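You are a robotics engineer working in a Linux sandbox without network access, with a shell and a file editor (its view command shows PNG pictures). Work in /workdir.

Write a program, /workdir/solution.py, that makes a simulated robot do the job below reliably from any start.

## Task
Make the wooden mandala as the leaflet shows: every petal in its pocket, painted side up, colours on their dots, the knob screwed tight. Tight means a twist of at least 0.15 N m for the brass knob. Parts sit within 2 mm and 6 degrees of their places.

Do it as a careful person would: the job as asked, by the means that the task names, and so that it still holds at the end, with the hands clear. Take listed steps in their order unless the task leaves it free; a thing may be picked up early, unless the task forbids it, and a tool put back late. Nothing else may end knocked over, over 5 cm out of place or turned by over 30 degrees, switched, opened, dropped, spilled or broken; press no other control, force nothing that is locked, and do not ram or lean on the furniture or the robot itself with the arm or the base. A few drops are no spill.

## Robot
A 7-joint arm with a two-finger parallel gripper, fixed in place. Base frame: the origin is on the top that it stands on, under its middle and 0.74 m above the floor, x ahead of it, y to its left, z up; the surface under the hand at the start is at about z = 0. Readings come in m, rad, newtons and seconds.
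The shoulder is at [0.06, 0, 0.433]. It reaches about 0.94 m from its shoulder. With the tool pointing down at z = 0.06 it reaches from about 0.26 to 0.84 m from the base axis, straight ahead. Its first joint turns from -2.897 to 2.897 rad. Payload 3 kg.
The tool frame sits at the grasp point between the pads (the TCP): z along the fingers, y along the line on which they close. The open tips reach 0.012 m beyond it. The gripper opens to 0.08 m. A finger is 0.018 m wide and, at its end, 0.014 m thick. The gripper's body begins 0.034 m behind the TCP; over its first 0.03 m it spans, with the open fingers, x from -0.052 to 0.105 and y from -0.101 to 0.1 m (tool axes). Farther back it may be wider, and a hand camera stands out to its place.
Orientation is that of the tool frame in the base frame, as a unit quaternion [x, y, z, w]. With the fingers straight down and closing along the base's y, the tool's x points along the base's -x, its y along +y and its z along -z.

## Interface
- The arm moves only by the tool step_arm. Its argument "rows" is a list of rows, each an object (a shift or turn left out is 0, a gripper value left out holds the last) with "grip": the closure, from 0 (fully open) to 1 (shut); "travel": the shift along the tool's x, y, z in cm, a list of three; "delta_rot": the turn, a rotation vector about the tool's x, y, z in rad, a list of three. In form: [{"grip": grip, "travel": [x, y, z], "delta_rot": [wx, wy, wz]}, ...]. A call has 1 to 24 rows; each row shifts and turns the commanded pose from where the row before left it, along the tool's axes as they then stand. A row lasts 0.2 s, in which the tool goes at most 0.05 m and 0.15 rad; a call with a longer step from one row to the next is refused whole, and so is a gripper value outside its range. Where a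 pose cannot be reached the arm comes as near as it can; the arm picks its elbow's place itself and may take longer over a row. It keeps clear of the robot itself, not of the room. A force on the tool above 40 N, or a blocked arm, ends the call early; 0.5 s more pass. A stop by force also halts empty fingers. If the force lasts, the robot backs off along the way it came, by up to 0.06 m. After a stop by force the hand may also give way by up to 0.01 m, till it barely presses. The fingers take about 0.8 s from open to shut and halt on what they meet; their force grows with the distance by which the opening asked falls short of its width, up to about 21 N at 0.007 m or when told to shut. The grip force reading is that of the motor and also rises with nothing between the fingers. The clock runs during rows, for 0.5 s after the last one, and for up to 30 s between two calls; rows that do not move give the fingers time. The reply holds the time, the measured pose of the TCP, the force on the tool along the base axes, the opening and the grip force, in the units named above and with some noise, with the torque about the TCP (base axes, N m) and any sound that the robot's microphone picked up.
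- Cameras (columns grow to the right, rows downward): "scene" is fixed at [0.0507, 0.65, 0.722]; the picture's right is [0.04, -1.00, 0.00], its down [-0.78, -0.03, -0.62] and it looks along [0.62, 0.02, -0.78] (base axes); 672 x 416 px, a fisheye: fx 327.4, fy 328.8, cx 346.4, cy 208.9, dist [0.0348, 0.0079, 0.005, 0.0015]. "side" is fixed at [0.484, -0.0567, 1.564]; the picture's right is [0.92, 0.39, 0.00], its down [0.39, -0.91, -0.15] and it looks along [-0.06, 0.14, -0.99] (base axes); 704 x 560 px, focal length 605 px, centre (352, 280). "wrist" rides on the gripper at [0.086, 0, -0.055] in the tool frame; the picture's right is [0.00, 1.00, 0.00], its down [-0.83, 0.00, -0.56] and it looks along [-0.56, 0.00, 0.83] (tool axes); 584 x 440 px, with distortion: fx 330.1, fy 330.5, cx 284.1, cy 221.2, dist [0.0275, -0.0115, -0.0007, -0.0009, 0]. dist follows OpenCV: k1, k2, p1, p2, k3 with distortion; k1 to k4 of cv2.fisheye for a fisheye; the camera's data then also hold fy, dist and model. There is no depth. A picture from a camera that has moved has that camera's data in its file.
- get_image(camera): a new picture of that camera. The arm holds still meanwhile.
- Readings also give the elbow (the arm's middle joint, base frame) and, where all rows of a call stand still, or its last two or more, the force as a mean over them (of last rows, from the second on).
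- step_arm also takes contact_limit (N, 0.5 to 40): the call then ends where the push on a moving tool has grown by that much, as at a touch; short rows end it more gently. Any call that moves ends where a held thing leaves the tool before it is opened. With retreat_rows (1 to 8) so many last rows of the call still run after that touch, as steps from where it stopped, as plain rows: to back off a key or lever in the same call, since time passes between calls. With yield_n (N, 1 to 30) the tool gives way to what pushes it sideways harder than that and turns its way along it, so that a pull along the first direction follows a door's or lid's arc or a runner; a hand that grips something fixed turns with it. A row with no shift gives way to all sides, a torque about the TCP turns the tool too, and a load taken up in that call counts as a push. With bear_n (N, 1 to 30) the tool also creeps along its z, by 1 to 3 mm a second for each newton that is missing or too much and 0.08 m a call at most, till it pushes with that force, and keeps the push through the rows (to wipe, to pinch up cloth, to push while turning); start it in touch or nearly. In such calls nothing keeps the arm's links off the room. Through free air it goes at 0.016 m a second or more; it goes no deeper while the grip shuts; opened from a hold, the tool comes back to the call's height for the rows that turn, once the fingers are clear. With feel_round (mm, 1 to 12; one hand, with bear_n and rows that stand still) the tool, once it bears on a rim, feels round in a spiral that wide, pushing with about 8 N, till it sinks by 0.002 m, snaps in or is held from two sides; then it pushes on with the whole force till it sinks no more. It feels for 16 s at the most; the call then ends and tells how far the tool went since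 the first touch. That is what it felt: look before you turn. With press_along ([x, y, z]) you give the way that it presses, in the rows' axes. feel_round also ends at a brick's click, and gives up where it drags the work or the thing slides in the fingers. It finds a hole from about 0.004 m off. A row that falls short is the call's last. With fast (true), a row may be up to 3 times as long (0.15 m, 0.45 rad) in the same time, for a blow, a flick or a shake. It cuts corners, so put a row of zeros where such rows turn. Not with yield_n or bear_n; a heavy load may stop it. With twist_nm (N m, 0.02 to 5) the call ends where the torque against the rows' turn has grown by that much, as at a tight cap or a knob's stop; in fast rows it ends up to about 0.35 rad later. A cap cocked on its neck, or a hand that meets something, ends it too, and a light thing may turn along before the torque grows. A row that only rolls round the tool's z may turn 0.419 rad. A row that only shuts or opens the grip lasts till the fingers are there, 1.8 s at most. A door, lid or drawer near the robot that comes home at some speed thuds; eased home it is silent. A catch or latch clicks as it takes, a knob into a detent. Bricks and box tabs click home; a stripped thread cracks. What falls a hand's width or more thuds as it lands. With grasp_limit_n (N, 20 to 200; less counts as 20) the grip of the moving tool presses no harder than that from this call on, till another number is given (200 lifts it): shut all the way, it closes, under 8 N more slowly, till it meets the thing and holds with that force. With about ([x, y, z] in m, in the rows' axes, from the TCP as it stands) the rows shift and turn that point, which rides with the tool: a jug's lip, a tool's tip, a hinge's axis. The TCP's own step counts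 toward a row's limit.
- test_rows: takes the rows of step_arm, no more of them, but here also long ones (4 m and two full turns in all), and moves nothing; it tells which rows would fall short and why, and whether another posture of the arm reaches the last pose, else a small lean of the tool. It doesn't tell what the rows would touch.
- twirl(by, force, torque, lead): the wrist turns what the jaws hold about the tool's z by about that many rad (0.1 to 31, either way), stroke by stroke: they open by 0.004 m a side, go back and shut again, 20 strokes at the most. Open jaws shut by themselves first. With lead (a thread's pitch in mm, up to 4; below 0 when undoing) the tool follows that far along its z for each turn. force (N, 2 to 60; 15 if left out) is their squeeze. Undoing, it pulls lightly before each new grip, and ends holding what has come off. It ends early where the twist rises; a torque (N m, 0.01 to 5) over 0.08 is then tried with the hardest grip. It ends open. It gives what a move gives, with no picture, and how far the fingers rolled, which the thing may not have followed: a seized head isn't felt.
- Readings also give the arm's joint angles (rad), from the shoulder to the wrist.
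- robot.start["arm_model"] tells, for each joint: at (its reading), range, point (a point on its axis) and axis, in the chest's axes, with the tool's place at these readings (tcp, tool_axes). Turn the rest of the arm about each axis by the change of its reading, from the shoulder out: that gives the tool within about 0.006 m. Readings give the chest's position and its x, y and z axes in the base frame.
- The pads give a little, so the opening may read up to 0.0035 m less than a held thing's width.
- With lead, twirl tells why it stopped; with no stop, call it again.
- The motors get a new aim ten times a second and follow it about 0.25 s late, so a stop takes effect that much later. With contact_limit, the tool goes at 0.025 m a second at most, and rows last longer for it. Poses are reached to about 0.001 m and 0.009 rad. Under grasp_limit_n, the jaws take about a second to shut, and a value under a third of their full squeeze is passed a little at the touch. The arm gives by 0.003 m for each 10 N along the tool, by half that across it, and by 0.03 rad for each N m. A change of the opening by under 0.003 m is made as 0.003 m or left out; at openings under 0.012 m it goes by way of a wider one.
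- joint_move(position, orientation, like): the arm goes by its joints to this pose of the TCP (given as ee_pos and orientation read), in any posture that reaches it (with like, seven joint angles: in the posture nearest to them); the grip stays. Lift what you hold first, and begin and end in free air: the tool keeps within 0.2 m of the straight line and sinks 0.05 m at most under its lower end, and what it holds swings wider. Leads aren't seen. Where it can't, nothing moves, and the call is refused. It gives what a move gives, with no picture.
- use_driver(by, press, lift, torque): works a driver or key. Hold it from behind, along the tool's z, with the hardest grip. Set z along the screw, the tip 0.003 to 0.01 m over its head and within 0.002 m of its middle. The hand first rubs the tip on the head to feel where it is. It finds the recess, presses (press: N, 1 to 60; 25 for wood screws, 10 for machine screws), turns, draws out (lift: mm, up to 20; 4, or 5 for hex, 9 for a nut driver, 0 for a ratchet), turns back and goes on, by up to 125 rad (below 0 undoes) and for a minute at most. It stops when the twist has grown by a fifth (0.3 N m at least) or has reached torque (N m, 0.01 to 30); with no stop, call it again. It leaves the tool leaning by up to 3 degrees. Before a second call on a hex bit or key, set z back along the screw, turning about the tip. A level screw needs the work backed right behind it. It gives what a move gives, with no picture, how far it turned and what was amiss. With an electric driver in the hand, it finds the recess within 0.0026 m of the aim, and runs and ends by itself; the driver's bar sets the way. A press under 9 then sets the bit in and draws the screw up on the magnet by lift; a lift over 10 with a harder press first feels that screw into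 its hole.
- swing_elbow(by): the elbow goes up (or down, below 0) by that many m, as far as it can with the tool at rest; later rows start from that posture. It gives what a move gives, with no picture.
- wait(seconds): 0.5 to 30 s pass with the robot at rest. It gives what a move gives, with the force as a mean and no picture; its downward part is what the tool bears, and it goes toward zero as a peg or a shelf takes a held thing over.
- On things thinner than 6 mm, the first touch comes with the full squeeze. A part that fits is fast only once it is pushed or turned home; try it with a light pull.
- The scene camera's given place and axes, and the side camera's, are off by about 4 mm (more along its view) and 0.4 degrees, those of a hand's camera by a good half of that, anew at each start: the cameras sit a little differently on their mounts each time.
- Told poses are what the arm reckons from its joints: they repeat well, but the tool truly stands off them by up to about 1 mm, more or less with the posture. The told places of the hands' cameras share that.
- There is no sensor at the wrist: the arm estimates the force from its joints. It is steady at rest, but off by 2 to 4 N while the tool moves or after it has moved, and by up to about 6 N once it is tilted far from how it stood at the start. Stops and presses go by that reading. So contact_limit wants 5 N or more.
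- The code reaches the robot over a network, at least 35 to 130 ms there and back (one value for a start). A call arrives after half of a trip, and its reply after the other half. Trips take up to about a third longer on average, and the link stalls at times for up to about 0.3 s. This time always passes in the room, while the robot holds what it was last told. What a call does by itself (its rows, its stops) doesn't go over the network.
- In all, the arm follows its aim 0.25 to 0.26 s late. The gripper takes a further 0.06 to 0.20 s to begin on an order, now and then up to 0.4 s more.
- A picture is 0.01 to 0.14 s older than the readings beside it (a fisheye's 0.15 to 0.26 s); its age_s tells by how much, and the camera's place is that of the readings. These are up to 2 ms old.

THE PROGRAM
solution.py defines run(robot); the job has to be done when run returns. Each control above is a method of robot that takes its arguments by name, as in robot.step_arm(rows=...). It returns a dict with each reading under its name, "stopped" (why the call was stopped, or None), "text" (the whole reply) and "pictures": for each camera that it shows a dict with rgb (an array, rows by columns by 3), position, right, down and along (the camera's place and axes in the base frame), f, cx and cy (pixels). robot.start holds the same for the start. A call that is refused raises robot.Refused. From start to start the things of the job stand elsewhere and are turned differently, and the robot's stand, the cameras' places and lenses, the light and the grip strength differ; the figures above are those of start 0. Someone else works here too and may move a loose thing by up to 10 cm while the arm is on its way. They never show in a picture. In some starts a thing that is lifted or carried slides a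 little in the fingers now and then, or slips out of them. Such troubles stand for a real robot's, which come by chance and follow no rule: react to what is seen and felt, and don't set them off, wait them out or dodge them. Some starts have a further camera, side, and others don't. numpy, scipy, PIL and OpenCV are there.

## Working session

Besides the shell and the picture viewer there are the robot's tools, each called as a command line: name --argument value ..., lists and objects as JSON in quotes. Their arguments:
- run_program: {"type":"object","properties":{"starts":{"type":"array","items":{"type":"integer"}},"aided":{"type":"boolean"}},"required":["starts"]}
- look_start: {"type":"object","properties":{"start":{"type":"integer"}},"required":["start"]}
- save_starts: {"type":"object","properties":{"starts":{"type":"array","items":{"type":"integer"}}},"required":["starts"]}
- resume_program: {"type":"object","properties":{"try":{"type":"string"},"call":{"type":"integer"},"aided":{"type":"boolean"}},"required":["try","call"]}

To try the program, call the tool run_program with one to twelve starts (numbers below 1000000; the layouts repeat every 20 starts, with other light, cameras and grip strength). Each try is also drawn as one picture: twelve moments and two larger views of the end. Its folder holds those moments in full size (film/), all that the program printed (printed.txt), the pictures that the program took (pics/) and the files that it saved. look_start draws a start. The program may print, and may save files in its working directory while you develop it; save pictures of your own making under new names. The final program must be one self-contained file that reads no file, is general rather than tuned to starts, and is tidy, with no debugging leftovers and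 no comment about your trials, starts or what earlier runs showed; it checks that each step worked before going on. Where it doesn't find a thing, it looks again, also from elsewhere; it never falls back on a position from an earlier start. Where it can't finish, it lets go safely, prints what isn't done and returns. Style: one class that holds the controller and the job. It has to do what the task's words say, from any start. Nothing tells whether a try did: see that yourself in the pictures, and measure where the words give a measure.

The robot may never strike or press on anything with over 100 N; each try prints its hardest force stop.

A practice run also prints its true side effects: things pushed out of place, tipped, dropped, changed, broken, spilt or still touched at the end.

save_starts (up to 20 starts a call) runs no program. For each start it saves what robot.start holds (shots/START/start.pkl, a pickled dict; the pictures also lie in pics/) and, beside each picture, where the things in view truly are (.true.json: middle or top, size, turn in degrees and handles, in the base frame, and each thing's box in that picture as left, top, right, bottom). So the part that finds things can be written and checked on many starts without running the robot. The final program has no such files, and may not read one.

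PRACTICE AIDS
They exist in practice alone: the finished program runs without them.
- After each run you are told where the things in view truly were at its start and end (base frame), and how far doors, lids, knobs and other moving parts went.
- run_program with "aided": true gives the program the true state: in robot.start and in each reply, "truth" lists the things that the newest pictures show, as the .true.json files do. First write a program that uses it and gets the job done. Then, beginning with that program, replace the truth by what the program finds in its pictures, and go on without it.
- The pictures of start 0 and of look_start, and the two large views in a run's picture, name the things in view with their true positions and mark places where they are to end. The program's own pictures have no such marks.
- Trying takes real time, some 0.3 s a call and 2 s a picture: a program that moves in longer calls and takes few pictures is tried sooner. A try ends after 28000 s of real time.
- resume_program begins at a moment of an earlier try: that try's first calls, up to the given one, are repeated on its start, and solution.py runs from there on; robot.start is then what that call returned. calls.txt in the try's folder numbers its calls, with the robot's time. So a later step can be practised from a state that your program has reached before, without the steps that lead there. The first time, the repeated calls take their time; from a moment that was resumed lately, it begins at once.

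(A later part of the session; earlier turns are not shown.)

```bash
cd /workdir; cat src/e_job.py
```

```text
# ---------------------------------------------------------------- the job

LIFT = 0.052                    # how far above its place the tool waits, and carries a part
KNOB_PITCH = 1.25               # mm a turn
KNOB_TORQUE = 0.17              # N m: what the knob has to bear before it gets its last short stroke
KNOB_CLEAR = 0.04               # the opening at which the fingers pass round the knob
KNOB_LEAST = 0.024              # fingers that shut further than this do not have the knob
TUMBLED = 0.3                   # a part that leans more than this has to be set right first
SPARE_ROUNDS = 7                # how often in all a step of the leaflet may be taken up again
TOUCH = 6                       # N: the push that counts as a touch
RESTING = (0.003, 0.003, 0.001, 0.01, 0.01, 0.1)    # how well a part's pose is known where it lies flat
ASKEW = (0.005, 0.005, 0.006, 0.3, 0.3, 0.2)        # and where it may not


def loose_part(name, pose, exact=False):
    """A part that is not in its seat. exact: it was measured, not just spotted; misses: the looks that did not
    make it out; failed: the poses of the tool that did not take it."""
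    return SimpleNamespace(name=name, pose=pose, exact=exact, misses=0, failed=[])


class Mandala:
    """Finds the board and the parts, and puts them together in the leaflet's order."""

    def __init__(self, robot):
        self.robot = robot
        self.reading = robot.start
        self.aim = self.tool
        self.rng = np.random.default_rng(0)
        self.mount = np.zeros(6)    # correction to the told pose of the wrist camera
        self.level = 0.0            # height of the table top
        self.board = None
        self.table = None           # frame on the table, with x from the board toward the leaflet
        self.walls = self.stand = [solid(corners) for corners in STAND + [GUARDED]]
        self.seats = []             # places on the board: name, pose in the board's frame, filled, grips that failed
        self.loose = []             # the parts that lie about
        self.held = None            # the part in the fingers: name, pose in the tool frame, gap
        self.facing = UP            # where the print of the part last laid on the table faced

    # ------------------------------------------------------------ moving

    @property
    def tool(self):
        return pose_of(self.reading['ee_pos'], Rotation.from_quat(self.reading['orientation']).as_matrix())

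    @property
    def joints(self):
        return np.array(self.reading['joint angles'])

    @property
    def gap(self):
        return self.reading['finger_gap']

    def command(self, control, **arguments):
        """Runs a control of the robot. True if it ran to its end."""
        try:
            self.reading = getattr(self.robot, control)(**arguments)
        except self.robot.Refused:
            return False
        if self.reading['stopped']:
            self.aim = self.tool
        return not self.reading['stopped']

    def glide(self, goal, stride=0.02, **options):
        """Moves the tool in a straight line. True if it got there."""
        shift, spin = goal[:3, 3] - self.aim[:3, 3], offset(self.aim, goal)[3:]
        count = int(np.clip(max(np.linalg.norm(shift) / stride, np.linalg.norm(spin) / 0.1) + 1, 1, 24))
        rows = [{'travel': (100 * shift @ nudge(self.aim, np.r_[0, 0, 0, spin * k / count])[:3, :3] / count).tolist(),
                 'delta_rot': (spin / count).tolist()} for k in range(count)]
        if not self.command('step_arm', rows=rows, **options):
            return False
        self.aim = goal
        return np.linalg.norm(self.tool[:3, 3] - goal[:3, 3]) < 0.005

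    def feel_to(self, goal, stride=0.004):
        """Moves slowly, and gives up at a touch that comes twice. True if it got there."""
        for _ in range(2):
            holding = self.still_holds()
            if self.glide(goal, stride, contact_limit=TOUCH):
                return True
            if holding and not self.still_holds():
                break
        return False

    def rise(self, height):
        return self.glide(shifted(self.aim, height * UP))

    def back_out(self, waiting, drop):
        """Returns to the pose from which the tool came in, going straight up by drop first."""
        if apart(self.aim, waiting) > 0.005:
            self.rise(drop)
        return self.glide(waiting)

    def close_in(self, goal):
        """Comes the last millimetres down to a pose, making up on the way for what the joints lag behind."""
        heights = (0.005, 0.002, 0.0008, 0.0004, 0.0)
        if not self.feel_to(shifted(goal, heights[0] * UP)):
            return False
        for here, onward in zip(heights, heights[1:]):
            error = offset(self.tool, shifted(goal, here * UP))
            if here < 0.001 and np.linalg.norm((goal[:3, :3] @ error[:3])[:2]) < 0.00025:
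                break
            if not self.glide(shifted(nudge(self.aim, 0.7 * error), (onward - here) * UP)):
                return False
        return True

    def set_gap(self, gap):
        if abs(gap - self.gap) > 0.002:
            self.command('step_arm', rows=[{'grip': float(np.clip(1 - gap / WIDEST, 0, 1))}])

    def swing_to(self, joints, splits=2):
        """Takes the joints straight to a posture; in shorter moves, and at last in rows, if the robot refuses."""
        pose, before = tool_at(joints), self.reading
        if self.command('joint_move', position=pose[:3, 3].tolist(), like=joints.tolist(),
                        orientation=Rotation.from_matrix(pose[:3, :3]).as_quat().tolist()):
            self.aim = pose
            return True
        if self.reading is not before:
            return False
        if splits:
            return self.swing_to((self.joints + joints) / 2, splits - 1) and self.swing_to(joints, splits - 1)
        return all(self.glide(tool_at(between)) for between in np.linspace(self.joints, joints, 4)[1:])

    def travel(self, goal):
        """Takes the arm to a posture, round everything that is known. True if it got there."""
        shape = np.vstack([HAND, *fingers(self.gap)] + ([carry(self.held.pose, KINDS[self.held.name].body)] if self.held else []))
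        for _ in range(3):
            path = route(self.joints, goal, shape, self.walls + self.clutter(), bool(self.held), self.rng)
            if path is None:
                return False
            for joints in path:
                if not self.swing_to(joints):
                    if self.reading['stopped']:
                        return False
                    self.feel_to(shifted(self.aim, 0.02 * UP))
                    break
                if np.abs(self.joints - joints).max() > 0.25 and joints is not path[-1]:
                    break
            else:
                return True
        return False

    def take_stance(self, stance):
        """Goes to the handiest of the postures that stances() found."""
        cost = stance.cost + 0.15 * np.linalg.norm(stance.joints - self.joints, axis=1)
        return self.travel(stance.joints[cost.argmin()])

    # ------------------------------------------------------------ what stands in the way

    def clutter(self):
        """Solids that enclose all the low things, for ways through the air."""
        if self.table is None:
            return [slab(0.3)]
        hub = 0.075 if any(seat.filled for seat in self.seats if seat.name == 'knob') else 0.06
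        return [slab(self.level + 0.024), solid(carry(self.board, prism(circle(0, 0, 300, 8), -0.1, 0.04))),
                solid(carry(self.board, prism(circle(0, 0, 50, 6), 0, hub)))]

    def on_board(self):
        """The corners of all that stands up from the board."""
        return [carry(self.board, HUB), carry(self.board, STUD)] + [
            carry(self.board @ seat.pose, KINDS[seat.name].body) for seat in self.seats if seat.filled]

    def things_near(self, pose, but=None):
        """The true shapes of the low things round a pose."""
        bodies = [carry(item.pose, KINDS[item.name].body if item.exact else prism(circle(0, 0, 40, 8), 0, 0.019))
                  for item in self.loose if item is not but and (item.exact or apart(item.pose, self.board) > BOARD_RADIUS)]
        bodies = [body for body in bodies + self.on_board() if np.linalg.norm(body.mean(0) - pose[:3, 3]) < 0.2]
        bodies.append(carry(self.board, BOARD_BODY))
        return [slab(self.level + 0.001)] + [solid(body) for body in bodies]

    def stances(self, pose, grip, part, gap, things, drop):
        """How the tool can come to a part's pose: along rise, and straight down by drop at the last.

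        Gives rise, the postures to start from and their costs; or None."""
        tool = pose @ grip
        back = -tool[:3, 2] * [1, 1, 0]
        height = max(LIFT - drop, 0.012)
        for toll, rise in ((0, height * UP), (0.2, height * (0.8 * UP + 1.2 * back)), (0.4, height * (0.55 * UP + 2 * back))):
            shifts = np.array([0 * UP] + [drop * UP + share * rise for share in (0, 0.25, 0.5, 0.75, 1)])[:, None]
            hand, tips, load = (points + shifts for points in
                                (carry(tool, HAND), carry(tool, finger_points(gap)), carry(pose, part.body)))
            if distance(tips[0], things).min() < 0.0002 or distance(hand[0], self.walls).min() < 0.003:
                return None
            room = min(distance(np.hstack([hand, tips]), self.walls).min(), distance(load[-1], self.walls).min(),
                       distance(hand, things).min())
            if room > 0.003 and distance(np.hstack([tips, load])[2:], things).min() > 0.0002:
                break
            if np.linalg.norm(back) < 0.1:
                return None
        else:
            return None
        low, high = (joints[link_room(joints, self.walls + self.clutter()) > 0.004] if len(joints) else joints
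                     for joints in (postures(tool), postures(shifted(tool, drop * UP + rise))))
        if not len(low) or not len(high):
            return None
        change = np.linalg.norm(high[:, None] - low, axis=2)
        cost = awkwardness(low)[change.argmin(1)] + awkwardness(high) + change.min(1) + 80 * max(0, 0.015 - room)
        good = change.min(1) < 0.8
        return SimpleNamespace(rise=drop * UP + rise, joints=high[good], cost=toll + cost[good] / 2) if good.any() else None

    def choose_grip(self, item, ways, places, enough=0.0):
        """The best of the ways to take a part and put it down at one of the places, given as (cost, pose, seat); or None."""
        best, part, things = None, KINDS[item.name], self.things_near(item.pose, item)
        there = [self.things_near(pose, item) for _, pose, _ in places]
        for cost, grip, width in sorted(ways, key=lambda way: way[0]):
            if best and cost + min(place[0] for place in places) > best.cost - 0.3 - enough:
                break
            cost += 2 * sum(np.linalg.norm(offset(item.pose @ grip, failed) * [30, 30, 30, 1, 1, 1]) < 0.35
                            for failed in item.failed)
            for opening in (width + 0.013, width + 0.005):
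                start = self.stances(item.pose, grip, part, opening, things, 0.003)
                if start:
                    break
                cost += 0.4
            else:
                continue
            start.cost += 0.05 * np.linalg.norm(start.joints - self.joints, axis=1)
            for (extra, pose, seat), obstacles in zip(places, there):
                extra += 0.5 * sum(np.allclose(grip, failed) for failed in seat.failed) if seat else 0
                if best and cost + extra + start.cost.min() > best.cost:
                    continue
                end = self.stances(pose, grip, part, width + 0.007, obstacles, self.entry(seat) + 0.002)
                if end is None:
                    continue
                total = (cost + extra + start.cost[:, None] + end.cost
                         + 0.15 * np.linalg.norm(start.joints[:, None] - end.joints, axis=2))
                if best is None or total.min() < best.cost:
                    first, last = np.unravel_index(total.argmin(), total.shape)
                    best = SimpleNamespace(cost=total.min(), grip=grip, width=width, opening=opening, pose=pose, seat=seat,
                                           start=start.joints[first], rise=start.rise, end=end.joints[last], fall=end.rise)
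        return best

    @staticmethod
    def entry(seat):
        """How far above its seat a part first meets the pocket's rim or the stud."""
        return 0.0 if seat is None else (STUD_TOP if seat.name in ('disc', 'knob') else BOARD_TOP) - seat.pose[2, 3]

    # ------------------------------------------------------------ looking

    def look(self):
        picture = self.robot.get_image(camera='wrist')['pictures']['wrist']
        return covered(make_view(picture, self.mount), [carry(self.tool, corners) for corners in fingers(self.gap)],
                       4 if self.board is not None else 12)

    def behind_things(self, view):
        """The view without what the stand, the leaflet and a held part hide of the table."""
        bodies = STAND + ([] if self.table is None else [carry(self.table, SHEET)])
        if self.held:
            bodies.append(carry(self.tool @ self.held.pose, KINDS[self.held.name].body))
        return covered(view, bodies)

    def look_at(self, point, reach, slant=0.3, headings=None, vary=0.0):
        """Takes a picture of a point from about reach away, slant off the vertical if it can; or None."""
        solids, options = self.walls + self.clutter(), []
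        shape = np.vstack([HAND, *fingers(WIDEST)])
        for heading in np.arange(12) * np.pi / 6 if headings is None else headings:
            for lean in (-0.3, 0.0, 0.3, 0.6, 0.85):
                axes = pointing_down(heading, CAMERA_TILT - lean)
                eye = point - reach * (turn(2, heading) @ [np.sin(lean), 0, -np.cos(lean)])
                tool = pose_of(eye - axes @ CAMERA_AT, axes)
                sight = np.linspace(eye, point + 0.02 * UP, 20)
                if distance(carry(tool, shape), solids).min() < 0.015:
                    continue
                joints = postures(tool, 80)
                joints = joints[link_room(joints, solids) > 0.015] if len(joints) else joints
                if len(joints):
                    cost = 0.5 * awkwardness(joints) + 0.2 * np.linalg.norm(joints - self.joints, axis=1)
                    blocked = 150 * max(0, 0.025 - distance(sight, self.walls).min())
                    options.append((cost.min() + 1.5 * abs(lean - slant) + blocked + vary * self.rng.uniform(),
                                    joints[cost.argmin()]))
        if not self.still_holds():
            self.set_gap(WIDEST)
        for _, joints in sorted(options, key=lambda option: option[0])[:4]:
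            if self.travel(joints):
                return self.look()
        return None

    def search_board(self, view, near, reach):
< truncated lines 279-641 >
... or self.held is None:
            self.back_out(waiting, 0.003)
        return self.still_holds()

    def let_go(self):
        """Opens the fingers just enough to free the part."""
        self.held = None
        self.set_gap(self.gap + 0.005 + 0.035 * self.gap)

    def free_places(self, near, room=0.085):
        """Poses on bare table where a part is easy to take, the nearest to a pose first."""
        places = [carry(self.table, np.array([x, y, 0])) for x in np.arange(-0.3, 0.1, 0.04) for y in np.arange(-0.44, 0.45, 0.04)]
        places = [flat(*place[:2], self.level) for place in places
                  if 0.3 < np.linalg.norm((place - SHOULDER)[:2]) < 0.68 and distance(place + 0.08 * UP, self.walls) > 0.1]
        return sorted((place for place in places if apart(place, self.board) > BOARD_RADIUS + room - 0.015
                       and all(apart(place, item.pose) > room for item in self.loose)), key=lambda place: apart(place, near))

    def lower(self, pose):
        """Lowers the held part by feel onto the table, to a pose below the tool, and leaves it there."""
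        waiting, tool = self.aim, pose @ np.linalg.inv(self.held.pose)
        self.feel_to(shifted(tool, 0.004 * UP))
        self.glide(shifted(tool, -0.001 * UP), 0.001, contact_limit=TOUCH)
        if self.still_holds():
            self.add_loose(self.held.name, self.tool @ self.held.pose)
            self.facing = pose[:3, 2]
            self.rise(0.0005)
            self.let_go()
        self.back_out(waiting, 0.005)

    def put_down(self, pose):
        """Carries the held part to a pose on the table and lays it there. True once the hand is empty."""
        part, grip = KINDS[self.held.name], np.linalg.inv(self.held.pose)
        pose = grounded(part, pose, grip, self.level)
        end = self.stances(shifted(pose, 0.004 * UP), grip, part, self.gap + 0.007, self.things_near(pose), 0.002)
        if end is not None and self.take_stance(end) and self.still_holds():
            self.lower(pose)
        return not self.still_holds()

    def moved_to(self, part, pose, place, spin):
        """A part's pose on the table at a place: turned by spin, and levelled unless it has tumbled."""
        if lean_of(pose) < TUMBLED:
            return place @ flat(0, 0, 0, yaw_of(pose) + spin)
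        turned = pose_of(place[:3, 3], turn(2, spin) @ pose[:3, :3])
        return shifted(turned, (self.level - carry(turned, part.body)[:, 2].min()) * UP)

    def lay_aside(self):
        """Frees the hand of what it holds, onto the nearest bare piece of table."""
        for place in self.free_places(self.tool)[:12]:
            for spin in (0, 1, -1):
                if not self.still_holds() or self.put_down(
                        self.moved_to(KINDS[self.held.name], self.tool @ self.held.pose, place, spin)):
                    return

    def seats_for(self, name):
        """The empty seats of a part as (cost, pose, seat); those that are hard to reach are to be filled first."""
        return [(4 * np.linalg.norm((self.board @ seat.pose)[:2, 3] - SHOULDER[:2]) * (name == 'dotted'),
                 self.board @ seat.pose @ flat(0, 0, 0, 2 * np.pi * k / KINDS[name].repeats), seat)
                for seat in self.seats if seat.name == name and not seat.filled for k in range(KINDS[name].repeats)]

    def plan_roll(self, item):
        """A way to roll a tumbled part over where it lies; or None."""
        part, best = KINDS[item.name], None
        for cost, grip, width, after in rolls(part, item.pose, self.level):
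            if best and cost > best.cost - 1.5:
                break
            plan = self.choose_grip(item, [(cost, grip, width)], [(0, after, None)])
            if (plan and (best is None or plan.cost < best.cost)
                    and can_follow(plan.start, tool_at(plan.end), self.walls + self.clutter())):
                best = plan
        return best

    def next_step(self, item, enough=0.0):
        """A way to take a part to its seat or, if it has tumbled, to roll it over; or None."""
        if lean_of(item.pose) < TUMBLED:
            return self.choose_grip(item, grips(KINDS[item.name]), self.seats_for(item.name), enough)
        return self.plan_roll(item)

    def relay(self, item):
        """Moves a part from where its next step cannot be taken to a place where it can."""
        part, tumbled = KINDS[item.name], lean_of(item.pose) >= TUMBLED
        things = self.things_near(item.pose, item)
        ways = [(cost, grip, width) for cost, grip, width in rough_grips(part, item.pose)
                if self.stances(item.pose, grip, part, width + 0.005, things, 0.003)]
        spots = self.free_places(item.pose, 0.13 if tumbled else 0.085)[:24:3] + self.free_places(item.pose)[1::4]
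        for place in spots if ways else []:
            poses = [self.moved_to(part, item.pose, place, k * np.pi / 4) for k in range(8 if tumbled or part.repeats == 1 else 1)]
            others, self.loose = self.loose, [other for other in self.loose if other is not item]
            onward = [(self.next_step(loose_part(item.name, pose), 2.5), pose) for pose in poses]
            self.loose = others
            places = [(0.5 * plan.cost, shifted(pose, 0.002 * UP), None) for plan, pose in onward if plan]
            plan = places and self.choose_grip(item, ways, places)
            if plan:
                if self.pick_up(item, plan):
                    self.put_down(plan.pose)
                return
        item.misses += 1
        item.exact = False
        self.loose = [other for other in self.loose if other.exact or other is item or apart(other.pose, item.pose) > 0.08]

    def turn_over(self, item):
        """Rolls a tumbled part a quarter turn toward lying face up, or brings it to where that can be done."""
        lean, low = lean_of(item.pose), carry(item.pose, KINDS[item.name].body)[:, 2].min()
        rests = low < self.level + 0.004 and (abs(lean - np.pi / 2) < 0.25 or lean > (2.3 if item.name == 'knob' else 3.0))
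        plan = rests and self.plan_roll(item)
        if not plan:
            self.relay(item)
        elif self.pick_up(item, plan) and self.glide(shifted(plan.pose @ plan.grip, plan.fall)) and self.still_holds():
            self.put_down(plan.pose)

    def insert(self, plan):
        """Lowers the held part into its seat. True if it is in; the knob then stands on its stud, still held."""
        seat, home, entry = plan.seat, np.linalg.inv(self.board) @ plan.pose, self.entry(plan.seat)
        if not self.travel(plan.end):
            return False
        blocked = 0
        for x, y in ((0, 0), (0, 0), (0.6, 0), (-0.6, 0), (0, 0.6), (0, -0.6), (1.1, 0), (-1.1, 0)):
            if not self.still_holds():
                return False
            if blocked == 2:
                self.add_loose(seat.name, plan.pose)
                return False
            view = self.look()
            if not self.track_held(view):
                return False
            if not self.track_board(view):
                self.regain_board()
            if not self.still_holds():
                return False
            pose, grip = self.board @ home @ flat(x / 1000, y / 1000, 0), np.linalg.inv(self.held.pose)
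            end = self.stances(shifted(pose, 0.001 * UP), grip, KINDS[seat.name], self.gap + 0.0045, self.things_near(pose),
                               entry + 0.001)
            if end is None:
                return False
            goal = pose @ grip
            waiting = shifted(goal, end.rise)
            if np.linalg.norm(offset(self.tool, waiting) * [10, 10, 10, 1, 1, 1]) > 0.15:
                if not self.take_stance(end):
                    return False
                continue
            if self.glide(waiting) and self.close_in(shifted(goal, (entry + 0.0015) * UP)):
                self.feel_to(shifted(self.aim, (goal[2, 3] + 0.0007 - self.tool[2, 3]) * UP), 0.001)
                short = self.tool[2, 3] - goal[2, 3]
                if self.still_holds() and short < entry + (0.002 if seat.name == 'knob' else -0.0025):
                    if seat.name != 'knob':
                        self.let_go()
                        self.back_out(waiting, entry)
                    return True
            else:
                blocked += 1
            self.back_out(waiting, 0.003)
        return False

    def over_stud(self, height, spin=0.0):
        """The tool's pose upright over the stud, at its present heading but for a turn by spin."""
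        return pose_of(self.board[:3, 3] + height * UP, pointing_down(yaw_of(self.aim) + np.pi - spin))

    def stroke(self, height, angle, squeeze):
        """Turns the knob by an angle, with a squeeze so light that the fingers slip where it is tight.
        False if it is not there."""
        self.command('step_arm', rows=[{'grip': 1.0}], grasp_limit_n=squeeze)
        there = self.gap > KNOB_LEAST
        if there:
            self.glide(self.over_stud(height, angle))
        self.command('step_arm', rows=[{'grip': 1 - KNOB_CLEAR / WIDEST}], grasp_limit_n=200)
        return there

    def regrip(self, height):
        """Brings the open fingers round the knob, wherever it has drawn the board, with room to turn on."""
        self.track_board(self.look())
        self.glide(self.over_stud(height, np.clip(-1.2 - self.joints[6], -2.4, 2.4)))

    def twirl(self, by, torque):
        """Turns the knob by feel, and ends with open fingers. Tells whether it is 'firm', 'free' or 'gone'."""
        self.command('twirl', by=by, force=20, torque=torque, lead=np.sign(by) * KNOB_PITCH)
        self.aim = self.tool
        state = 'gone' if self.gap < KNOB_LEAST else 'firm' if 'rose to the torque' in self.reading['text'] else 'free'
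        self.set_gap(max(self.gap, KNOB_CLEAR))
        return state

    def screw_down(self, seat):
        """Turns the knob, which stands on the stud, till it is down and tight. False if it has left the stud."""
        low, height = seat.pose[2, 3] + tip_depth(0) + 0.004, self.tool[2, 3] - self.level
        self.held = None
        for angle in [np.clip(1.0 - self.joints[6], 0.5, 2.4)] + [2.4] * 14:
            height = max(low, height - angle * KNOB_PITCH / 2000 / np.pi)
            if not self.stroke(height, angle, 20):
                self.rise(LIFT)
                return False
            self.glide(self.over_stud(height, -2.4))
        for attempt in range(3):
            for _ in range(10):
                self.regrip(low)
                state = self.twirl(1.8, KNOB_TORQUE)
                if state != 'free':
                    break
            if state == 'firm':
                self.regrip(low)
                self.stroke(low, 0.45, 25)
            self.rise(LIFT)
            above = self.joints
            if state == 'gone':
                return False
            if self.verify(seat) and state == 'firm':
                return True
            if attempt == 2 or not self.travel(above):
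                break
            self.set_gap(KNOB_CLEAR + 0.01)
            self.glide(self.over_stud(low + 0.03))
            self.feel_to(self.over_stud(low))
            self.twirl(-3.0, 0.4)
        seat.filled = False
        raise RuntimeError('I cannot get the knob down and tight')

    def verify(self, seat):
        """Whether a part is seen to sit in its seat, from where the hand is or else from two other sides."""
        seat.filled = True
        for attempt in range(3):
            view = self.look_at((self.board @ seat.pose)[:3, 3], 0.2, 0.6, vary=2 * attempt) if attempt else self.look()
            if view is not None and not self.track_board(view):
                view = self.regain_board()
            if view is not None and self.sits(seat, view):
                return True
        seat.filled = False
        return False

    def fit(self, name):
        """Brings one part of this name into its seat. True once it is seen to sit there."""
        for item in self.loose:
            item.misses = min(item.misses, 1)
        for _ in range(14):
            item = self.locate(name)
            if item is None:
                return False
            on_stud = name == 'knob' and apart(item.pose, self.board) < 0.003 and lean_of(item.pose) < 0.15
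            if self.tumbled(item) and not on_stud:
                self.turn_over(item)
            elif (plan := self.next_step(item)) is None:
                self.relay(item)
            elif self.pick_up(item, plan, lift=not on_stud):
                if on_stud or self.insert(plan):
                    if self.screw_down(plan.seat) if name == 'knob' else self.verify(plan.seat):
                        return True
                    self.add_loose(name, plan.pose)
                elif self.still_holds():
                    plan.seat.failed.append(plan.grip)
            if self.still_holds():
                self.lay_aside()
        return False

    def review(self):
        """Looks over the seated petals that nothing lies on, and takes what has left its seat for loose again."""
        view = self.look_at(self.board[:3, 3], 0.27, 0.0)
        if view is None or not self.track_board(view):
            view = self.regain_board()
        names = list(HUES) + ['dotted'] * len(self.missing(['disc']))
        strays = [item.pose for item in self.loose if self.missing([item.name])]
        for seat in self.seats:
            home = self.board @ seat.pose
            if seat.filled and seat.name in names and all(apart(stray, home) > 0.035 for stray in strays):
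                if not self.sits(seat, view) and not self.verify(seat):
                    self.add_loose(seat.name, home)

    def missing(self, step):
        """The names of the empty seats that belong to a step of the leaflet."""
        return [name for name in step for seat in self.seats if seat.name == name and not seat.filled]

    def build(self):
        """Gets to know the table, then goes through the leaflet; no step is begun before those ahead of it are done."""
        self.rise(max(0.0, 0.42 - self.tool[2, 3]))
        view, self.board = self.find_board()
        view = self.find_leaflet(view)
        self.calibrate()
        self.measure_leaflet(view, self.table)
        self.survey()
        for _ in range(len(LEAFLET_STEPS) + SPARE_ROUNDS):
            names = next((names for names in map(self.missing, LEAFLET_STEPS) if names), None)
            if names is None:
                return
            for name in names:
                self.fit(name)
            self.review()

    def run(self):
        try:
            self.build()
        except RuntimeError as trouble:
            print(f'{trouble}.')
        if self.still_holds():
            self.lay_aside()
        self.rise(0.05)
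        missing = self.missing(KINDS) if self.seats else list(KINDS)
        print('Not done; still to be fitted: ' + ', '.join(missing) if missing else 'The mandala is done.')


def run(robot):
    Mandala(robot).run()
```

```bash
cd /workdir; sed -n 278,470p src/e_job.py
```

```text
    def search_board(self, view, near, reach):
        """The board's pose, up to a seventh of a turn, if it shows within reach of the pose near."""
        yaws = (np.arange(12) / 12 - 0.5) * 2 * np.pi / POCKETS
        _, pose = search(view, bluish, BOARD, circle(0, 0, 296, 32), near, reach, 0.003, yaws, 5)
        share, pose = refine(view, bluish(view.rgb), BOARD, pose, (0.01, 0.01, 0.003, 0.003, 0.003, 0.1), (8, 4, 2))
        return pose if share > 0.45 and shown(view, carry(pose, BOARD.points)).sum() > 100 else None

    def track_board(self, view):
        """Measures the board anew, since it may have been pushed. True if the picture shows it."""
        view = covered(self.behind_things(view), self.on_board())
        guess = flat(*self.board[:2, 3], self.level, yaw_of(self.board))
        share, pose = refine(view, bluish(view.rgb), BOARD, guess, (0.005, 0.005, 0.0006, 0.001, 0.001, 0.05), (10, 4, 2))
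        if share < 0.7:
            return False
        self.board = pose
        return True

    def pocket_hues(self, view, board):
        """The hues of the dots in the outer pockets, or of the petals on them."""
        patch = at_height(np.vstack([circle(1000 * COLOUR_DOT, 0, size, 8) for size in (4, 9)]), 0.02)
        return hue_of(np.array([np.median(sample(view.rgb, project(view, carry(board @ flat(0, 0, 0, angle), patch))), axis=0)
                                for angle in (2 * np.arange(POCKETS) + 1) * np.pi / POCKETS]))[0]

    def regain_board(self):
        """Finds the board again after it was moved, and tells by its colours how it is turned."""
        paints = [list(HUES).index(seat.name) for seat in self.seats[:POCKETS]]
        for attempt in range(5):
            view = self.look_at(self.board[:3, 3], 0.3 + 0.04 * attempt, 0.0, vary=attempt)
            pose = None if view is None else self.search_board(self.behind_things(view), self.board, 0.15)
            if pose is not None:
                gaps = hue_gaps(self.pocket_hues(view, pose))
                shift = min(range(POCKETS), key=lambda k: np.minimum(np.roll(gaps, -k, 0)[range(POCKETS), paints], 40).sum())
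                self.board = pose @ flat(0, 0, 0, 2 * np.pi * shift / POCKETS)
                if self.track_board(view):
                    return view
        raise RuntimeError('I have lost sight of the board')

    def find_board(self):
        """Looks round for the board, from high up."""
        for heading in (0, -0.7, 0.7, -1.2, 1.2):
            ahead = turn(2, heading) @ [1, 0, 0]
            tool = pose_of(SHOULDER * [1, 0, 0] + (0.32 if abs(heading) < 1 else 0.22) * ahead + 0.5 * UP, pointing_down(heading, 0.3))
            joints = postures(tool)
            if self.travel(joints[awkwardness(joints).argmin()]):
                view = self.look()
                pose = self.search_board(self.behind_things(view), flat(*(0.4 * ahead[:2]), self.level), 0.45)
                if pose is not None:
                    return view, flat(*pose[:2, 3], self.level, yaw_of(pose))
        raise RuntimeError('I cannot find the board')

    def find_leaflet(self, view):
        """Finds the leaflet's stand, and with it the bounds of the table. Gives the picture that shows it."""
        for attempt in range(6):
            if view is not None:
                view = self.behind_things(view)
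                score, pose = search(view, blueness, SHEET_FOOT, SHEET_FOOT_RIM, flat(*self.board[:2, 3], self.level),
                                     0.12, 0.004, np.arange(144) * np.pi / 72, 5)
                ends = carry(pose, np.array([[0.166, -0.225, 0], [0.166, 0.225, 0]]))
                if score > 0.55 and shown(view, ends).sum() >= (2 if attempt < 2 else 1):
                    self.measure_leaflet(view, pose)
                    return view
            view = self.look_at(self.board[:3, 3], 0.52, 0.0, vary=attempt)
        raise RuntimeError('I cannot find the leaflet')

    def measure_leaflet(self, view, guess):
        """Fits the leaflet's edges to a picture, and fences off the leaflet and the room beyond the table."""
        view.camera = nudge(view.told, self.mount)
        share, pose = refine(view, blueness(view.rgb), SHEET_EDGES, guess, (0.005, 0.005, 1e-5, 1e-5, 1e-5, 0.02), (7, 4, 2))
        self.table = pose if share > 0.4 else guess
        fences = [(self.table[:3, :3] @ way, far) for way, far in
                  (((1, 0, 0), TABLE_BACK), ((0, 1, 0), TABLE_SIDE), ((0, -1, 0), TABLE_SIDE))]
        self.walls = self.stand + [solid(carry(self.table, SHEET))] + [
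            np.array([np.r_[-way, way @ self.table[:3, 3] + far]], np.float32) for way, far in fences]

    def calibrate(self):
        """Measures the board and the true seat of the camera together, from pictures all round the board."""
        bearing = np.arctan2(self.board[1, 3], self.board[0, 3] - SHOULDER[0])
        shots = []
        for side, reach, slant in ((0, 0.3, 0.0), (-1.5, 0.24, 0.6), (0, 0.22, 0.85), (1.5, 0.24, 0.6), (3.1, 0.24, 0.3),
                                   (0.8, 0.3, 0.6), (-0.8, 0.3, 0.3)):
            view = self.look_at(self.board[:3, 3] + 0.02 * UP, reach, slant, bearing + side + np.array([0, -0.35, 0.35]))
            if view is None:
                continue
            clear = covered(self.behind_things(view), self.on_board(), 8)
            pose = self.search_board(clear, self.board, 0.12)
            if pose is not None:
                if apart(pose, self.board) > 0.015:
                    shots = []
                if not shots:
                    self.board = flat(*pose[:2, 3], self.level, yaw_of(pose))
                shots.append((view, find_edges(clear, bluish(view.rgb), BOARD, pose, 2), self.pocket_hues(view, pose)))
            if len(shots) == 5:
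                break
        if len(shots) < 3:
            raise RuntimeError('I cannot see the board from enough sides')

        def errors(step):
            return np.concatenate([edge_errors(view, edges, nudge(self.board, step[:6]), step[-1],
                                               nudge(nudge(view.told, step[6:12]), step[12 + 6 * k:18 + 6 * k]))
                                   for k, (view, edges, _) in enumerate(shots)])
        spread = np.r_[0.02, 0.02, 0.0007, 1e-5, 1e-5, 0.1, [0.004] * 3, [0.006] * 3, ([3e-4] * 3 + [6e-4] * 3) * len(shots), 0.4]
        step = solve(errors, solve(errors, np.zeros(len(spread)), spread, 4), spread, 0.4)
        self.board, self.mount = nudge(self.board, step[:6]), step[6:12]
        self.level = self.board[2, 3]
        _, paints = linear_sum_assignment(np.median([hue_gaps(hues) for _, _, hues in shots], axis=0))
        places = ([(list(HUES)[paint], 2 * k + 1, OUTER_SEAT, POCKET_FLOOR) for k, paint in enumerate(paints)]
                  + [('dotted', 2 * k, INNER_SEAT, POCKET_FLOOR) for k in range(POCKETS)]
                  + [('disc', 0.5, 0, HUB_TOP), ('knob', 0, 0, HUB_TOP + DISC.height)])
        self.seats = [SimpleNamespace(name=name, pose=flat(0, 0, 0, k * np.pi / POCKETS) @ flat(radius, 0, z),
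                                      filled=False, failed=[]) for name, k, radius, z in places]

    def add_loose(self, name, pose):
        """Notes that a part is to be looked for on the table under a pose."""
        self.loose.append(loose_part(name, flat(*pose[:2, 3], self.level)))
        return self.loose[-1]

    def by_board(self, item):
        return apart(item.pose, self.board) < BOARD_RADIUS + 0.06

    def tumbled(self, item):
        """Whether a part has to be set right on the table before it can be fitted. The knob has no print to tell
        how it leans, so it counts as tumbled wherever it lies on something else."""
        return lean_of(item.pose) >= TUMBLED or item.name == 'knob' and item.pose[2, 3] > self.level + LOWEST_PERCH

    def seated_at(self, pose):
        """Whether a measured pose is that of a part which is known to be in its seat."""
        return any(np.linalg.norm(offset(self.board @ seat.pose, pose)[:3]) < 0.008 for seat in self.seats if seat.filled)

    def note_stray(self, view, bare, name):
        """Looks for the print of a part that has fallen on the board. Gives the loose part, if there is one."""
        pose = None if name == 'knob' else hunt(view, bare, name, self.board)
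        if pose is None or self.seated_at(pose):
            return None
        item = min((item for item in self.loose if item.name == name and apart(item.pose, pose) < (0.015 if item.exact else 0.08)),
                   key=lambda item: apart(item.pose, pose), default=None) or self.add_loose(name, pose)
        item.pose, item.exact = self.settled(view, name, pose), True
        return item

    def spots(self, view, wanted):
        """The places on the table where a picture seems to show a loose part, as (name, pose)."""
        dots = [carry(self.board @ seat.pose, np.array([COLOUR_DOT - OUTER_SEAT, 0, 0])) for seat in self.seats
                if seat.name == 'yellow' and not seat.filled]
        return [(name, flat(*place[:2], self.level)) for name, place in spot_parts(view, self.table, wanted)
                if self.missing([name]) and (name == wanted or np.linalg.norm(place - self.board[:3, 3]) > BOARD_RADIUS)
                and (name != 'knob' or all(np.linalg.norm(place - dot) > 0.02 for dot in dots))
                and (name != 'dotted' or distance(place + 0.075 * UP, self.stand[:1]) > 0)]

    def note_parts(self, view, wanted=None, board_too=False):
        """Brings the list of loose parts up to date with a picture; on the board, only for the wanted part."""
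        view = self.behind_things(view)
        yellow = [carry(self.board @ seat.pose, PETAL.body) for seat in self.seats if seat.name == 'yellow' and seat.filled]
        bare = painted_out(view, {'dotted': self.on_board(), 'knob': yellow}.get(wanted, []))
        stray = board_too and self.note_stray(view, bare, wanted)
        seen = [stray] if stray else []
        bare = painted_out(bare, [carry(item.pose, KINDS[wanted].body) for item in seen])
        if not board_too or wanted == 'disc':
            bare = covered(bare, [carry(self.board, BOARD_BODY)] + self.on_board())
        for name, spot in self.spots(bare, wanted):
            near = np.linalg.norm(spot[:3, 3] - view.camera[:3, 3]) < 0.3
            exact = self.measure(view, name, spot) if near else None
            if any(other.exact and apart(other.pose, spot if exact is None else exact) < 0.015 for other in seen):
                continue
            item = min((item for item in self.loose if item.name == name and apart(item.pose, spot) < 0.035
                        and not any(item is other for other in seen)), key=lambda item: apart(item.pose, spot), default=None)
            item = item or self.add_loose(name, spot)
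            seen.append(item)
            if exact is not None:
                item.pose, item.exact = exact, True
            elif near and (not item.exact or apart(item.pose, spot) > 0.015 + 0.015 * (lean_of(item.pose) > TUMBLED)):
                item.pose, item.exact = spot, False

        def gone(item):
            ring = item.pose[:3, 3] + at_height(circle(0, 0, 50, 8), 0.01)
            return (any(other.exact and apart(other.pose, item.pose) < 0.012 for other in seen)
                    or shown(bare, ring).all() and apart(item.pose, view.camera) < 1.2 * view.camera[2, 3])
        self.loose = [item for item in self.loose if any(item is other for other in seen) or not gone(item)]

    def measure(self, view, name, spot):
        """The pose of a loose part that shows at a spot of the table, lying flat there, on the board or askew; or None."""
        eye = view.camera[:3, 3]
        raised = (BOARD_TOP, 0.01, 0.035) if name != 'knob' and apart(spot, self.board) < BOARD_RADIUS + 0.04 else ()
        for height in (0, *raised, 0.006):
            place = eye + (spot[:3, 3] + 0.01 * UP - eye) * (1 - height / (eye[2] - self.level - 0.01))
            pose = measure_part(view, name, flat(*place[:2], self.level + height), 0.02, ASKEW if height else RESTING)
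            if pose is not None and pose[2, 3] > self.level - 0.003 and not self.seated_at(pose):
                return self.settled(view, name, pose)
        return None

    def settled(self, view, name, pose):
        """A measured pose, made more exact by knowing that the part lies flat, if it seems to."""
        if lean_of(pose) > 0.04:
            return pose
        height = pose[2, 3] - self.level
```

```bash
cd /workdir; sed -n 470,645p src/e_job.py; cat dev/x5.py; cat dev/rj.py
```

```text
        height = pose[2, 3] - self.level
        if height > LOWEST_PERCH:
            return flat(*pose[:3, 3], yaw_of(pose))
        ray = pose[:3, 3] + KINDS[name].height * UP - view.camera[:3, 3]
        guess = flat(*(pose[:3, 3] - ray * height / ray[2]), yaw_of(pose))
        return fit_part(view, name, guess, (0.002, 0.002, 1e-4, 1e-5, 1e-5, 0.03), (3, 2))[1]

    def survey(self, wanted=None):
        """Looks over the table: all of it, or more closely till a part of the wanted name shows."""
        spots = [(-0.15, 0.3), (0.17, 0.36), (0.17, -0.36), (-0.15, -0.3), (-0.25, 0)]
        if wanted:
            spots = [(0, 0)] + spots + [(x, y) for y in (-0.45, -0.25, 0.25, 0.45) for x in (-0.28, 0, 0.28)]
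        for x, y in spots:
            point = carry(self.table, np.array([x, y, 0]))
            if distance(point, [solid(box((-0.2, 0.16), (-0.15, 0.24), (-1, 1)))]) < 0:
                point[:2] += 0.12 * point[:2] / np.linalg.norm(point[:2])
            view = self.look_at(point, 0.34 if wanted else 0.42, vary=1.0 if wanted else 0.0)
            if view is not None:
                self.note_parts(view, wanted, bool(wanted))
            if any(item.name == wanted and item.misses < 3 for item in self.loose):
                return

    def locate(self, name):
        """A loose part of this name whose pose is known exactly, after as much looking as that takes; or None."""
        surveys = 0
        for _ in range(16):
            items = [item for item in self.loose if item.name == name and item.misses < 3]
            if not items:
                if surveys == 2:
                    return None
                surveys += 1
                self.survey(name)
                continue
            item = min(items, key=lambda item: (apart(item.pose, self.board) > BOARD_RADIUS, item.misses, not item.exact,
                                                apart(item.pose, self.tool)))
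            if item.exact:
                return item
            view = self.look_at(item.pose[:3, 3] + 0.01 * UP, 0.19 + 0.03 * item.misses, vary=item.misses)
            item.misses += 1
            if view is not None:
                if self.by_board(item):
                    self.track_board(view)
                self.note_parts(view, name, self.by_board(item))
            if not item.exact and any(item is other for other in self.loose):
                self.study(item)
            if item.exact:
                item.misses -= 1
        return None

    def sighting(self, item, view, point):
        """The outline of a part near a point as (view, extents, whole), without parts of like colour; or None."""
        alike = {'yellow', 'knob'} if item.name in ('yellow', 'knob') else {item.name}
        others = ([(seat.name, self.board @ seat.pose) for seat in self.seats if seat.filled]
                  + [(other.name, other.pose) for other in self.loose if other.exact and apart(other.pose, item.pose) > 0.015])
        solids = [carry(pose, KINDS[name].body) for name, pose in others if name in alike]
        if item.name == 'disc':
            solids += [carry(self.board, BOARD_BODY)]
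        view = self.behind_things(view)
        patch = patch_extents(covered(view, solids), item.name, point)
        return (view, *patch) if patch and patch[1].sum() >= 8 else None

    def study(self, item):
        """Finds out how a part lies, on whichever side, from its outlines in pictures from several sides."""
        part, point, sightings = KINDS[item.name], item.pose[:3, 3] + 0.012 * UP, []
        for heading in self.rng.uniform(0, 2 * np.pi) + 2.2 * np.arange(4):
            view = self.look_at(point, 0.2, 0.5, heading + np.array([0, -0.5, 0.5, -1, 1]))
            sighting = view and self.sighting(item, view, point)
            if sighting:
                sightings.append(sighting)
                share, pose = fit_body(part, point, sightings)
                if len(sightings) > 1 and share > 1.3 - 0.22 * len(sightings):
                    break
        else:
            return
        faces = [pose, flipped(part, pose)]
        tops = [(view, face) for view, _, _ in sightings for face in faces if face[:3, 2] @ (view.camera[:3, 3] - face[:3, 3]) > 0.08]
        if part is KNOB:
            pose = max(faces, key=lambda face: sum(1 - 3 * shows_bore(view, top) for view, top in tops if top is face))
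        else:
            prints = (measure_part(view, item.name, face, 0.004, ASKEW) for view, face in tops)
            likelier = max(faces, key=lambda face: face[:3, 2] @ (0.5 * self.facing * [1, 1, 0] - UP))
            pose = next((face for face in prints if face is not None), likelier)
        item.pose, item.exact = at_rest(part, pose, self.level), True

    def confirm(self, item, view):
        """Measures a loose part again. True if it still lies where it was."""
        part, view = KINDS[item.name], self.behind_things(view)
        if lean_of(item.pose) < (TUMBLED if part is KNOB else 1.0):
            spread = (0.002, 0.002, 0.0003, 1e-3, 1e-3, 1e-3) if part is KNOB else RESTING
            share, pose = fit_part(view, item.name, item.pose, spread, (8, 4, 2))
            step = offset(item.pose, pose)
            fits = share > 0.72 and not shows_bore(view, pose) if part is KNOB else share > 0.6
            if fits and np.linalg.norm(step[:3]) < 0.004 and np.linalg.norm(step[3:]) < 0.1:
                item.pose = self.settled(view, item.name, pose)
                return True
        if self.tumbled(item):
            sighting = self.sighting(item, view, carry(item.pose, part.centre))
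            if sighting and (np.abs(outline_errors(part, item.pose, [sighting])) < 5).mean() > 0.5:
                return True
        item.exact = False
        self.note_parts(view, item.name, self.by_board(item))
        return False

    def track_held(self, view):
        """Measures how the held part sits in the fingers. True if the picture shows it."""
        name, guess = self.held.name, self.tool @ self.held.pose
        spread = (0.002, 0.002, 0.0003, 1e-3, 1e-3, 1e-3) if name == 'knob' else (0.002, 0.002, 0.002, 0.05, 0.05, 0.05)
        share, pose = fit_part(view, name, guess, spread, (8, 4, 2))
        if share < 0.75 and name != 'knob':
            part = KINDS[name]
            found = [fit_part(view, name, search(view, grey, part.art, part.outline, nudge(guess, [0, 0, z, 0, pitch, 0]), 0.02,
                                                 0.001, np.linspace(-0.3, 0.3, 7), 3)[1], ASKEW, (10, 6, 3, 2))
                     for z, pitch in ((0, 0), (-0.006, 0), (0, 0.2), (0, -0.2))]
            share, pose = max(found, key=lambda fit: fit[0])
        if share < (0.35 if name == 'knob' else 0.7):
            return False
        self.held.pose = np.linalg.inv(self.tool) @ pose
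        return True

    def sits(self, seat, view):
        """Whether a picture shows a part in its seat, flat and all the way down."""
        home = self.board @ seat.pose
        part = KINDS[seat.name]
        above = [other for other in self.seats if other.filled and other.pose[2, 3] > seat.pose[2, 3]]
        view = covered(self.behind_things(view), [carry(self.board @ other.pose, KINDS[other.name].body) for other in above])
        spread = (2e-4, 2e-4, 0.003, 1e-3, 1e-3, 1e-3) if part is KNOB else (0.002, 0.002, 0.002, 0.05, 0.05, 0.05)
        share, pose = fit_part(view, seat.name, home, spread, (6, 3, 2))
        step = offset(home, pose)
        return (share > 0.7 and np.linalg.norm(step[:2]) < 0.0018 and abs(step[2]) < 0.0013
                and np.linalg.norm(step[3:5]) < 0.045 and (part.repeats > 1 or abs(step[5]) < 0.07))

    # ------------------------------------------------------------ handling

    def still_holds(self):
        """Whether the part is still between the fingers. If not, it is to be looked for below them."""
        if self.held and self.gap < 0.6 * self.held.gap:
            self.add_loose(self.held.name, self.tool)
            self.held = None
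            self.set_gap(min(WIDEST, self.gap + 0.012))
        return self.held is not None

    def grasp(self, plan, item):
        """Shuts the fingers on a part, and tells whether they have it. A tumbled part may settle between them;
        a rough hold on any other is tried first, so that a miss does not send the part far."""
        least = 0.4 * plan.width if lean_of(item.pose) > 0.1 else plan.width - 0.005
        if plan.seat is None and lean_of(item.pose) <= 0.1:
            self.set_gap(least - 0.003)
        if self.gap > least:
            self.command('step_arm', rows=[{'grip': 1.0}])
        return least < self.gap < plan.width + 0.003

    def pick_up(self, item, plan, lift=True):
        """Takes a part, if it still lies where it was. True once the fingers have it."""
        self.set_gap(plan.opening)
        tool = item.pose @ plan.grip
        if not self.travel(plan.start) or not self.confirm(item, self.look()):
            item.failed.append(tool)
            return False
        tool = item.pose @ plan.grip
        waiting = shifted(tool, plan.rise)
        self.glide(waiting)
        if self.feel_to(shifted(tool, 0.003 * UP)) and self.feel_to(tool) or np.linalg.norm(offset(self.tool, tool)[:3]) < 0.002:
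            if self.grasp(plan, item):
                self.loose = [other for other in self.loose if other is not item]
                self.held = SimpleNamespace(name=item.name, gap=self.gap, pose=np.linalg.inv(self.tool) @ item.pose)
                self.held.pose[1, 3] = np.linalg.inv(plan.grip)[1, 3]
            else:
                self.set_gap(plan.opening)
        if self.held is None:
            item.failed.append(tool)
            item.exact = False
        if lift or self.held is None:
            self.back_out(waiting, 0.003)
        return self.still_holds()

    def let_go(self):
from rj import *
run='042_start532'; L=logof(run)
T=open(f'/workdir/runs/{run}/trace.txt').read().split('\n')
pics=[]; pic=None
for k,l in enumerate(T):
    if l.strip().startswith('pic'): pic=int(l.split()[1])
    if k>475 and 'note_stray' in l and 'dotted' in l and len(pics)<6: pics.append(pic)
ims=[]
for p in pics:
    j,view,t=rebuild((run,L),p); s=stray(j,t,'dotted')
    v=j.behind_things(view); bare=painted_out(v,j.on_board())
    c,y,_=s[0]; true=flat(c[0],c[1],c[2]-.0095,np.radians(y))
    sh,pose=fit_part(v,'dotted',true,ASKEW,(8,4,2))
    yaws=np.linspace(0,2*np.pi,42,endpoint=False)
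    best=[search(bare,grey,DOTTED.art,DOTTED.outline,shifted(j.board,h*UP),BOARD_RADIUS+.01,.0015,yaws,2.5) for h in (.012,.024,.036,.046)]
    print(p,s[0],'share at truth %.2f shown %.2f'%(sh,shown(v,carry(true,DOTTED.art.points)).mean()),[(round(b[0],2),round(apart(b[1],true),3)) for b in best])
    ims.append(cv2.resize(bare.rgb*(1-.3*bare.hidden[...,None]),None,fx=.6,fy=.6))
sheet(ims[:3],3)
from lib import *
import re
from p1 import Fake
def rebuild(run,pic):
    """job state at a picture, from the trace"""
    L=logof(run) if not isinstance(run,tuple) else run[1]; run=run[0] if isinstance(run,tuple) else run
    T=open(f'/workdir/runs/{run}/trace.txt').read().split('\n'); j=Mandala(Fake())
    P=lambda m:flat(float(m[0])/1e3,float(m[1])/1e3,float(m[2])/1e3,np.radians(float(m[3])))
    pat=r'<(\S+) (\S+) (\S+) y(\S+) l\S+>'
    for l in T:
        if l.strip().startswith(f'pic {pic} call'): break
        if '< calibrate' in l:
            j.mount=np.array(re.search(r'None \[(.*?)\]',l).group(1).split(),float)/1e3; j.board=P(re.search(pat,l).groups()); j.level=j.board[2,3]
            names=re.findall(r"'(\w+)'",l)
            places=[(c,2*k+1,OUTER_SEAT,POCKET_FLOOR) for k,c in enumerate(names)]+[('dotted',2*k,INNER_SEAT,POCKET_FLOOR) for k in range(7)]+[('disc',.5,0,HUB_TOP),('knob',0,0,.048)]
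            j.seats=[SimpleNamespace(name=name, pose=flat(0, 0, 0, k * np.pi / POCKETS) @ flat(radius, 0, z), filled=False, failed=[]) for name,k,radius,z in places]
        if '- track_board view = True' in l: j.board=P(re.search(pat,l).groups())
        if '> verify' in l:
            p=P(re.search(pat,l).groups()); seat=min(j.seats,key=lambda s:np.linalg.norm(s.pose[:3,3]-p[:3,3]))
        if '< verify' in l: seat.filled='True' in l
        if l.startswith('UNSEAT'):
            p=P(re.search(pat,l).groups()); min(j.seats,key=lambda s:np.linalg.norm(s.pose[:3,3]-p[:3,3])).filled=False
    lay=pickle.load(open('layouts.pkl','rb'))[int(run.split('start')[1])%20][1]; j.table=flat(*j.board[:2,3],j.level,yaw_of(lay))
    j.walls=j.stand+[solid(carry(j.table,SHEET))]
    j.reading=L[pic][1]
    view=covered(make_view(L[pic][2],j.mount),[carry(j.tool,c) for c in fingers(j.gap)],4)
    t=L[pic][3] or []; t=t['things'] if isinstance(t,dict) else t
    return j,view,t
def stray(j,t,name):
    S=[(j.board@s.pose)[:3,3]+KINDS[s.name].height/2*UP for s in j.seats if s.filled]
    return [(x['centre'],x['yaw'],x['tilt']) for x in t if name in x['name'] and np.linalg.norm(np.array(x['centre'][:2])-j.board[:2,3])<.19 and all(np.linalg.norm(x['centre']-s)>.003 for s in S)]
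```

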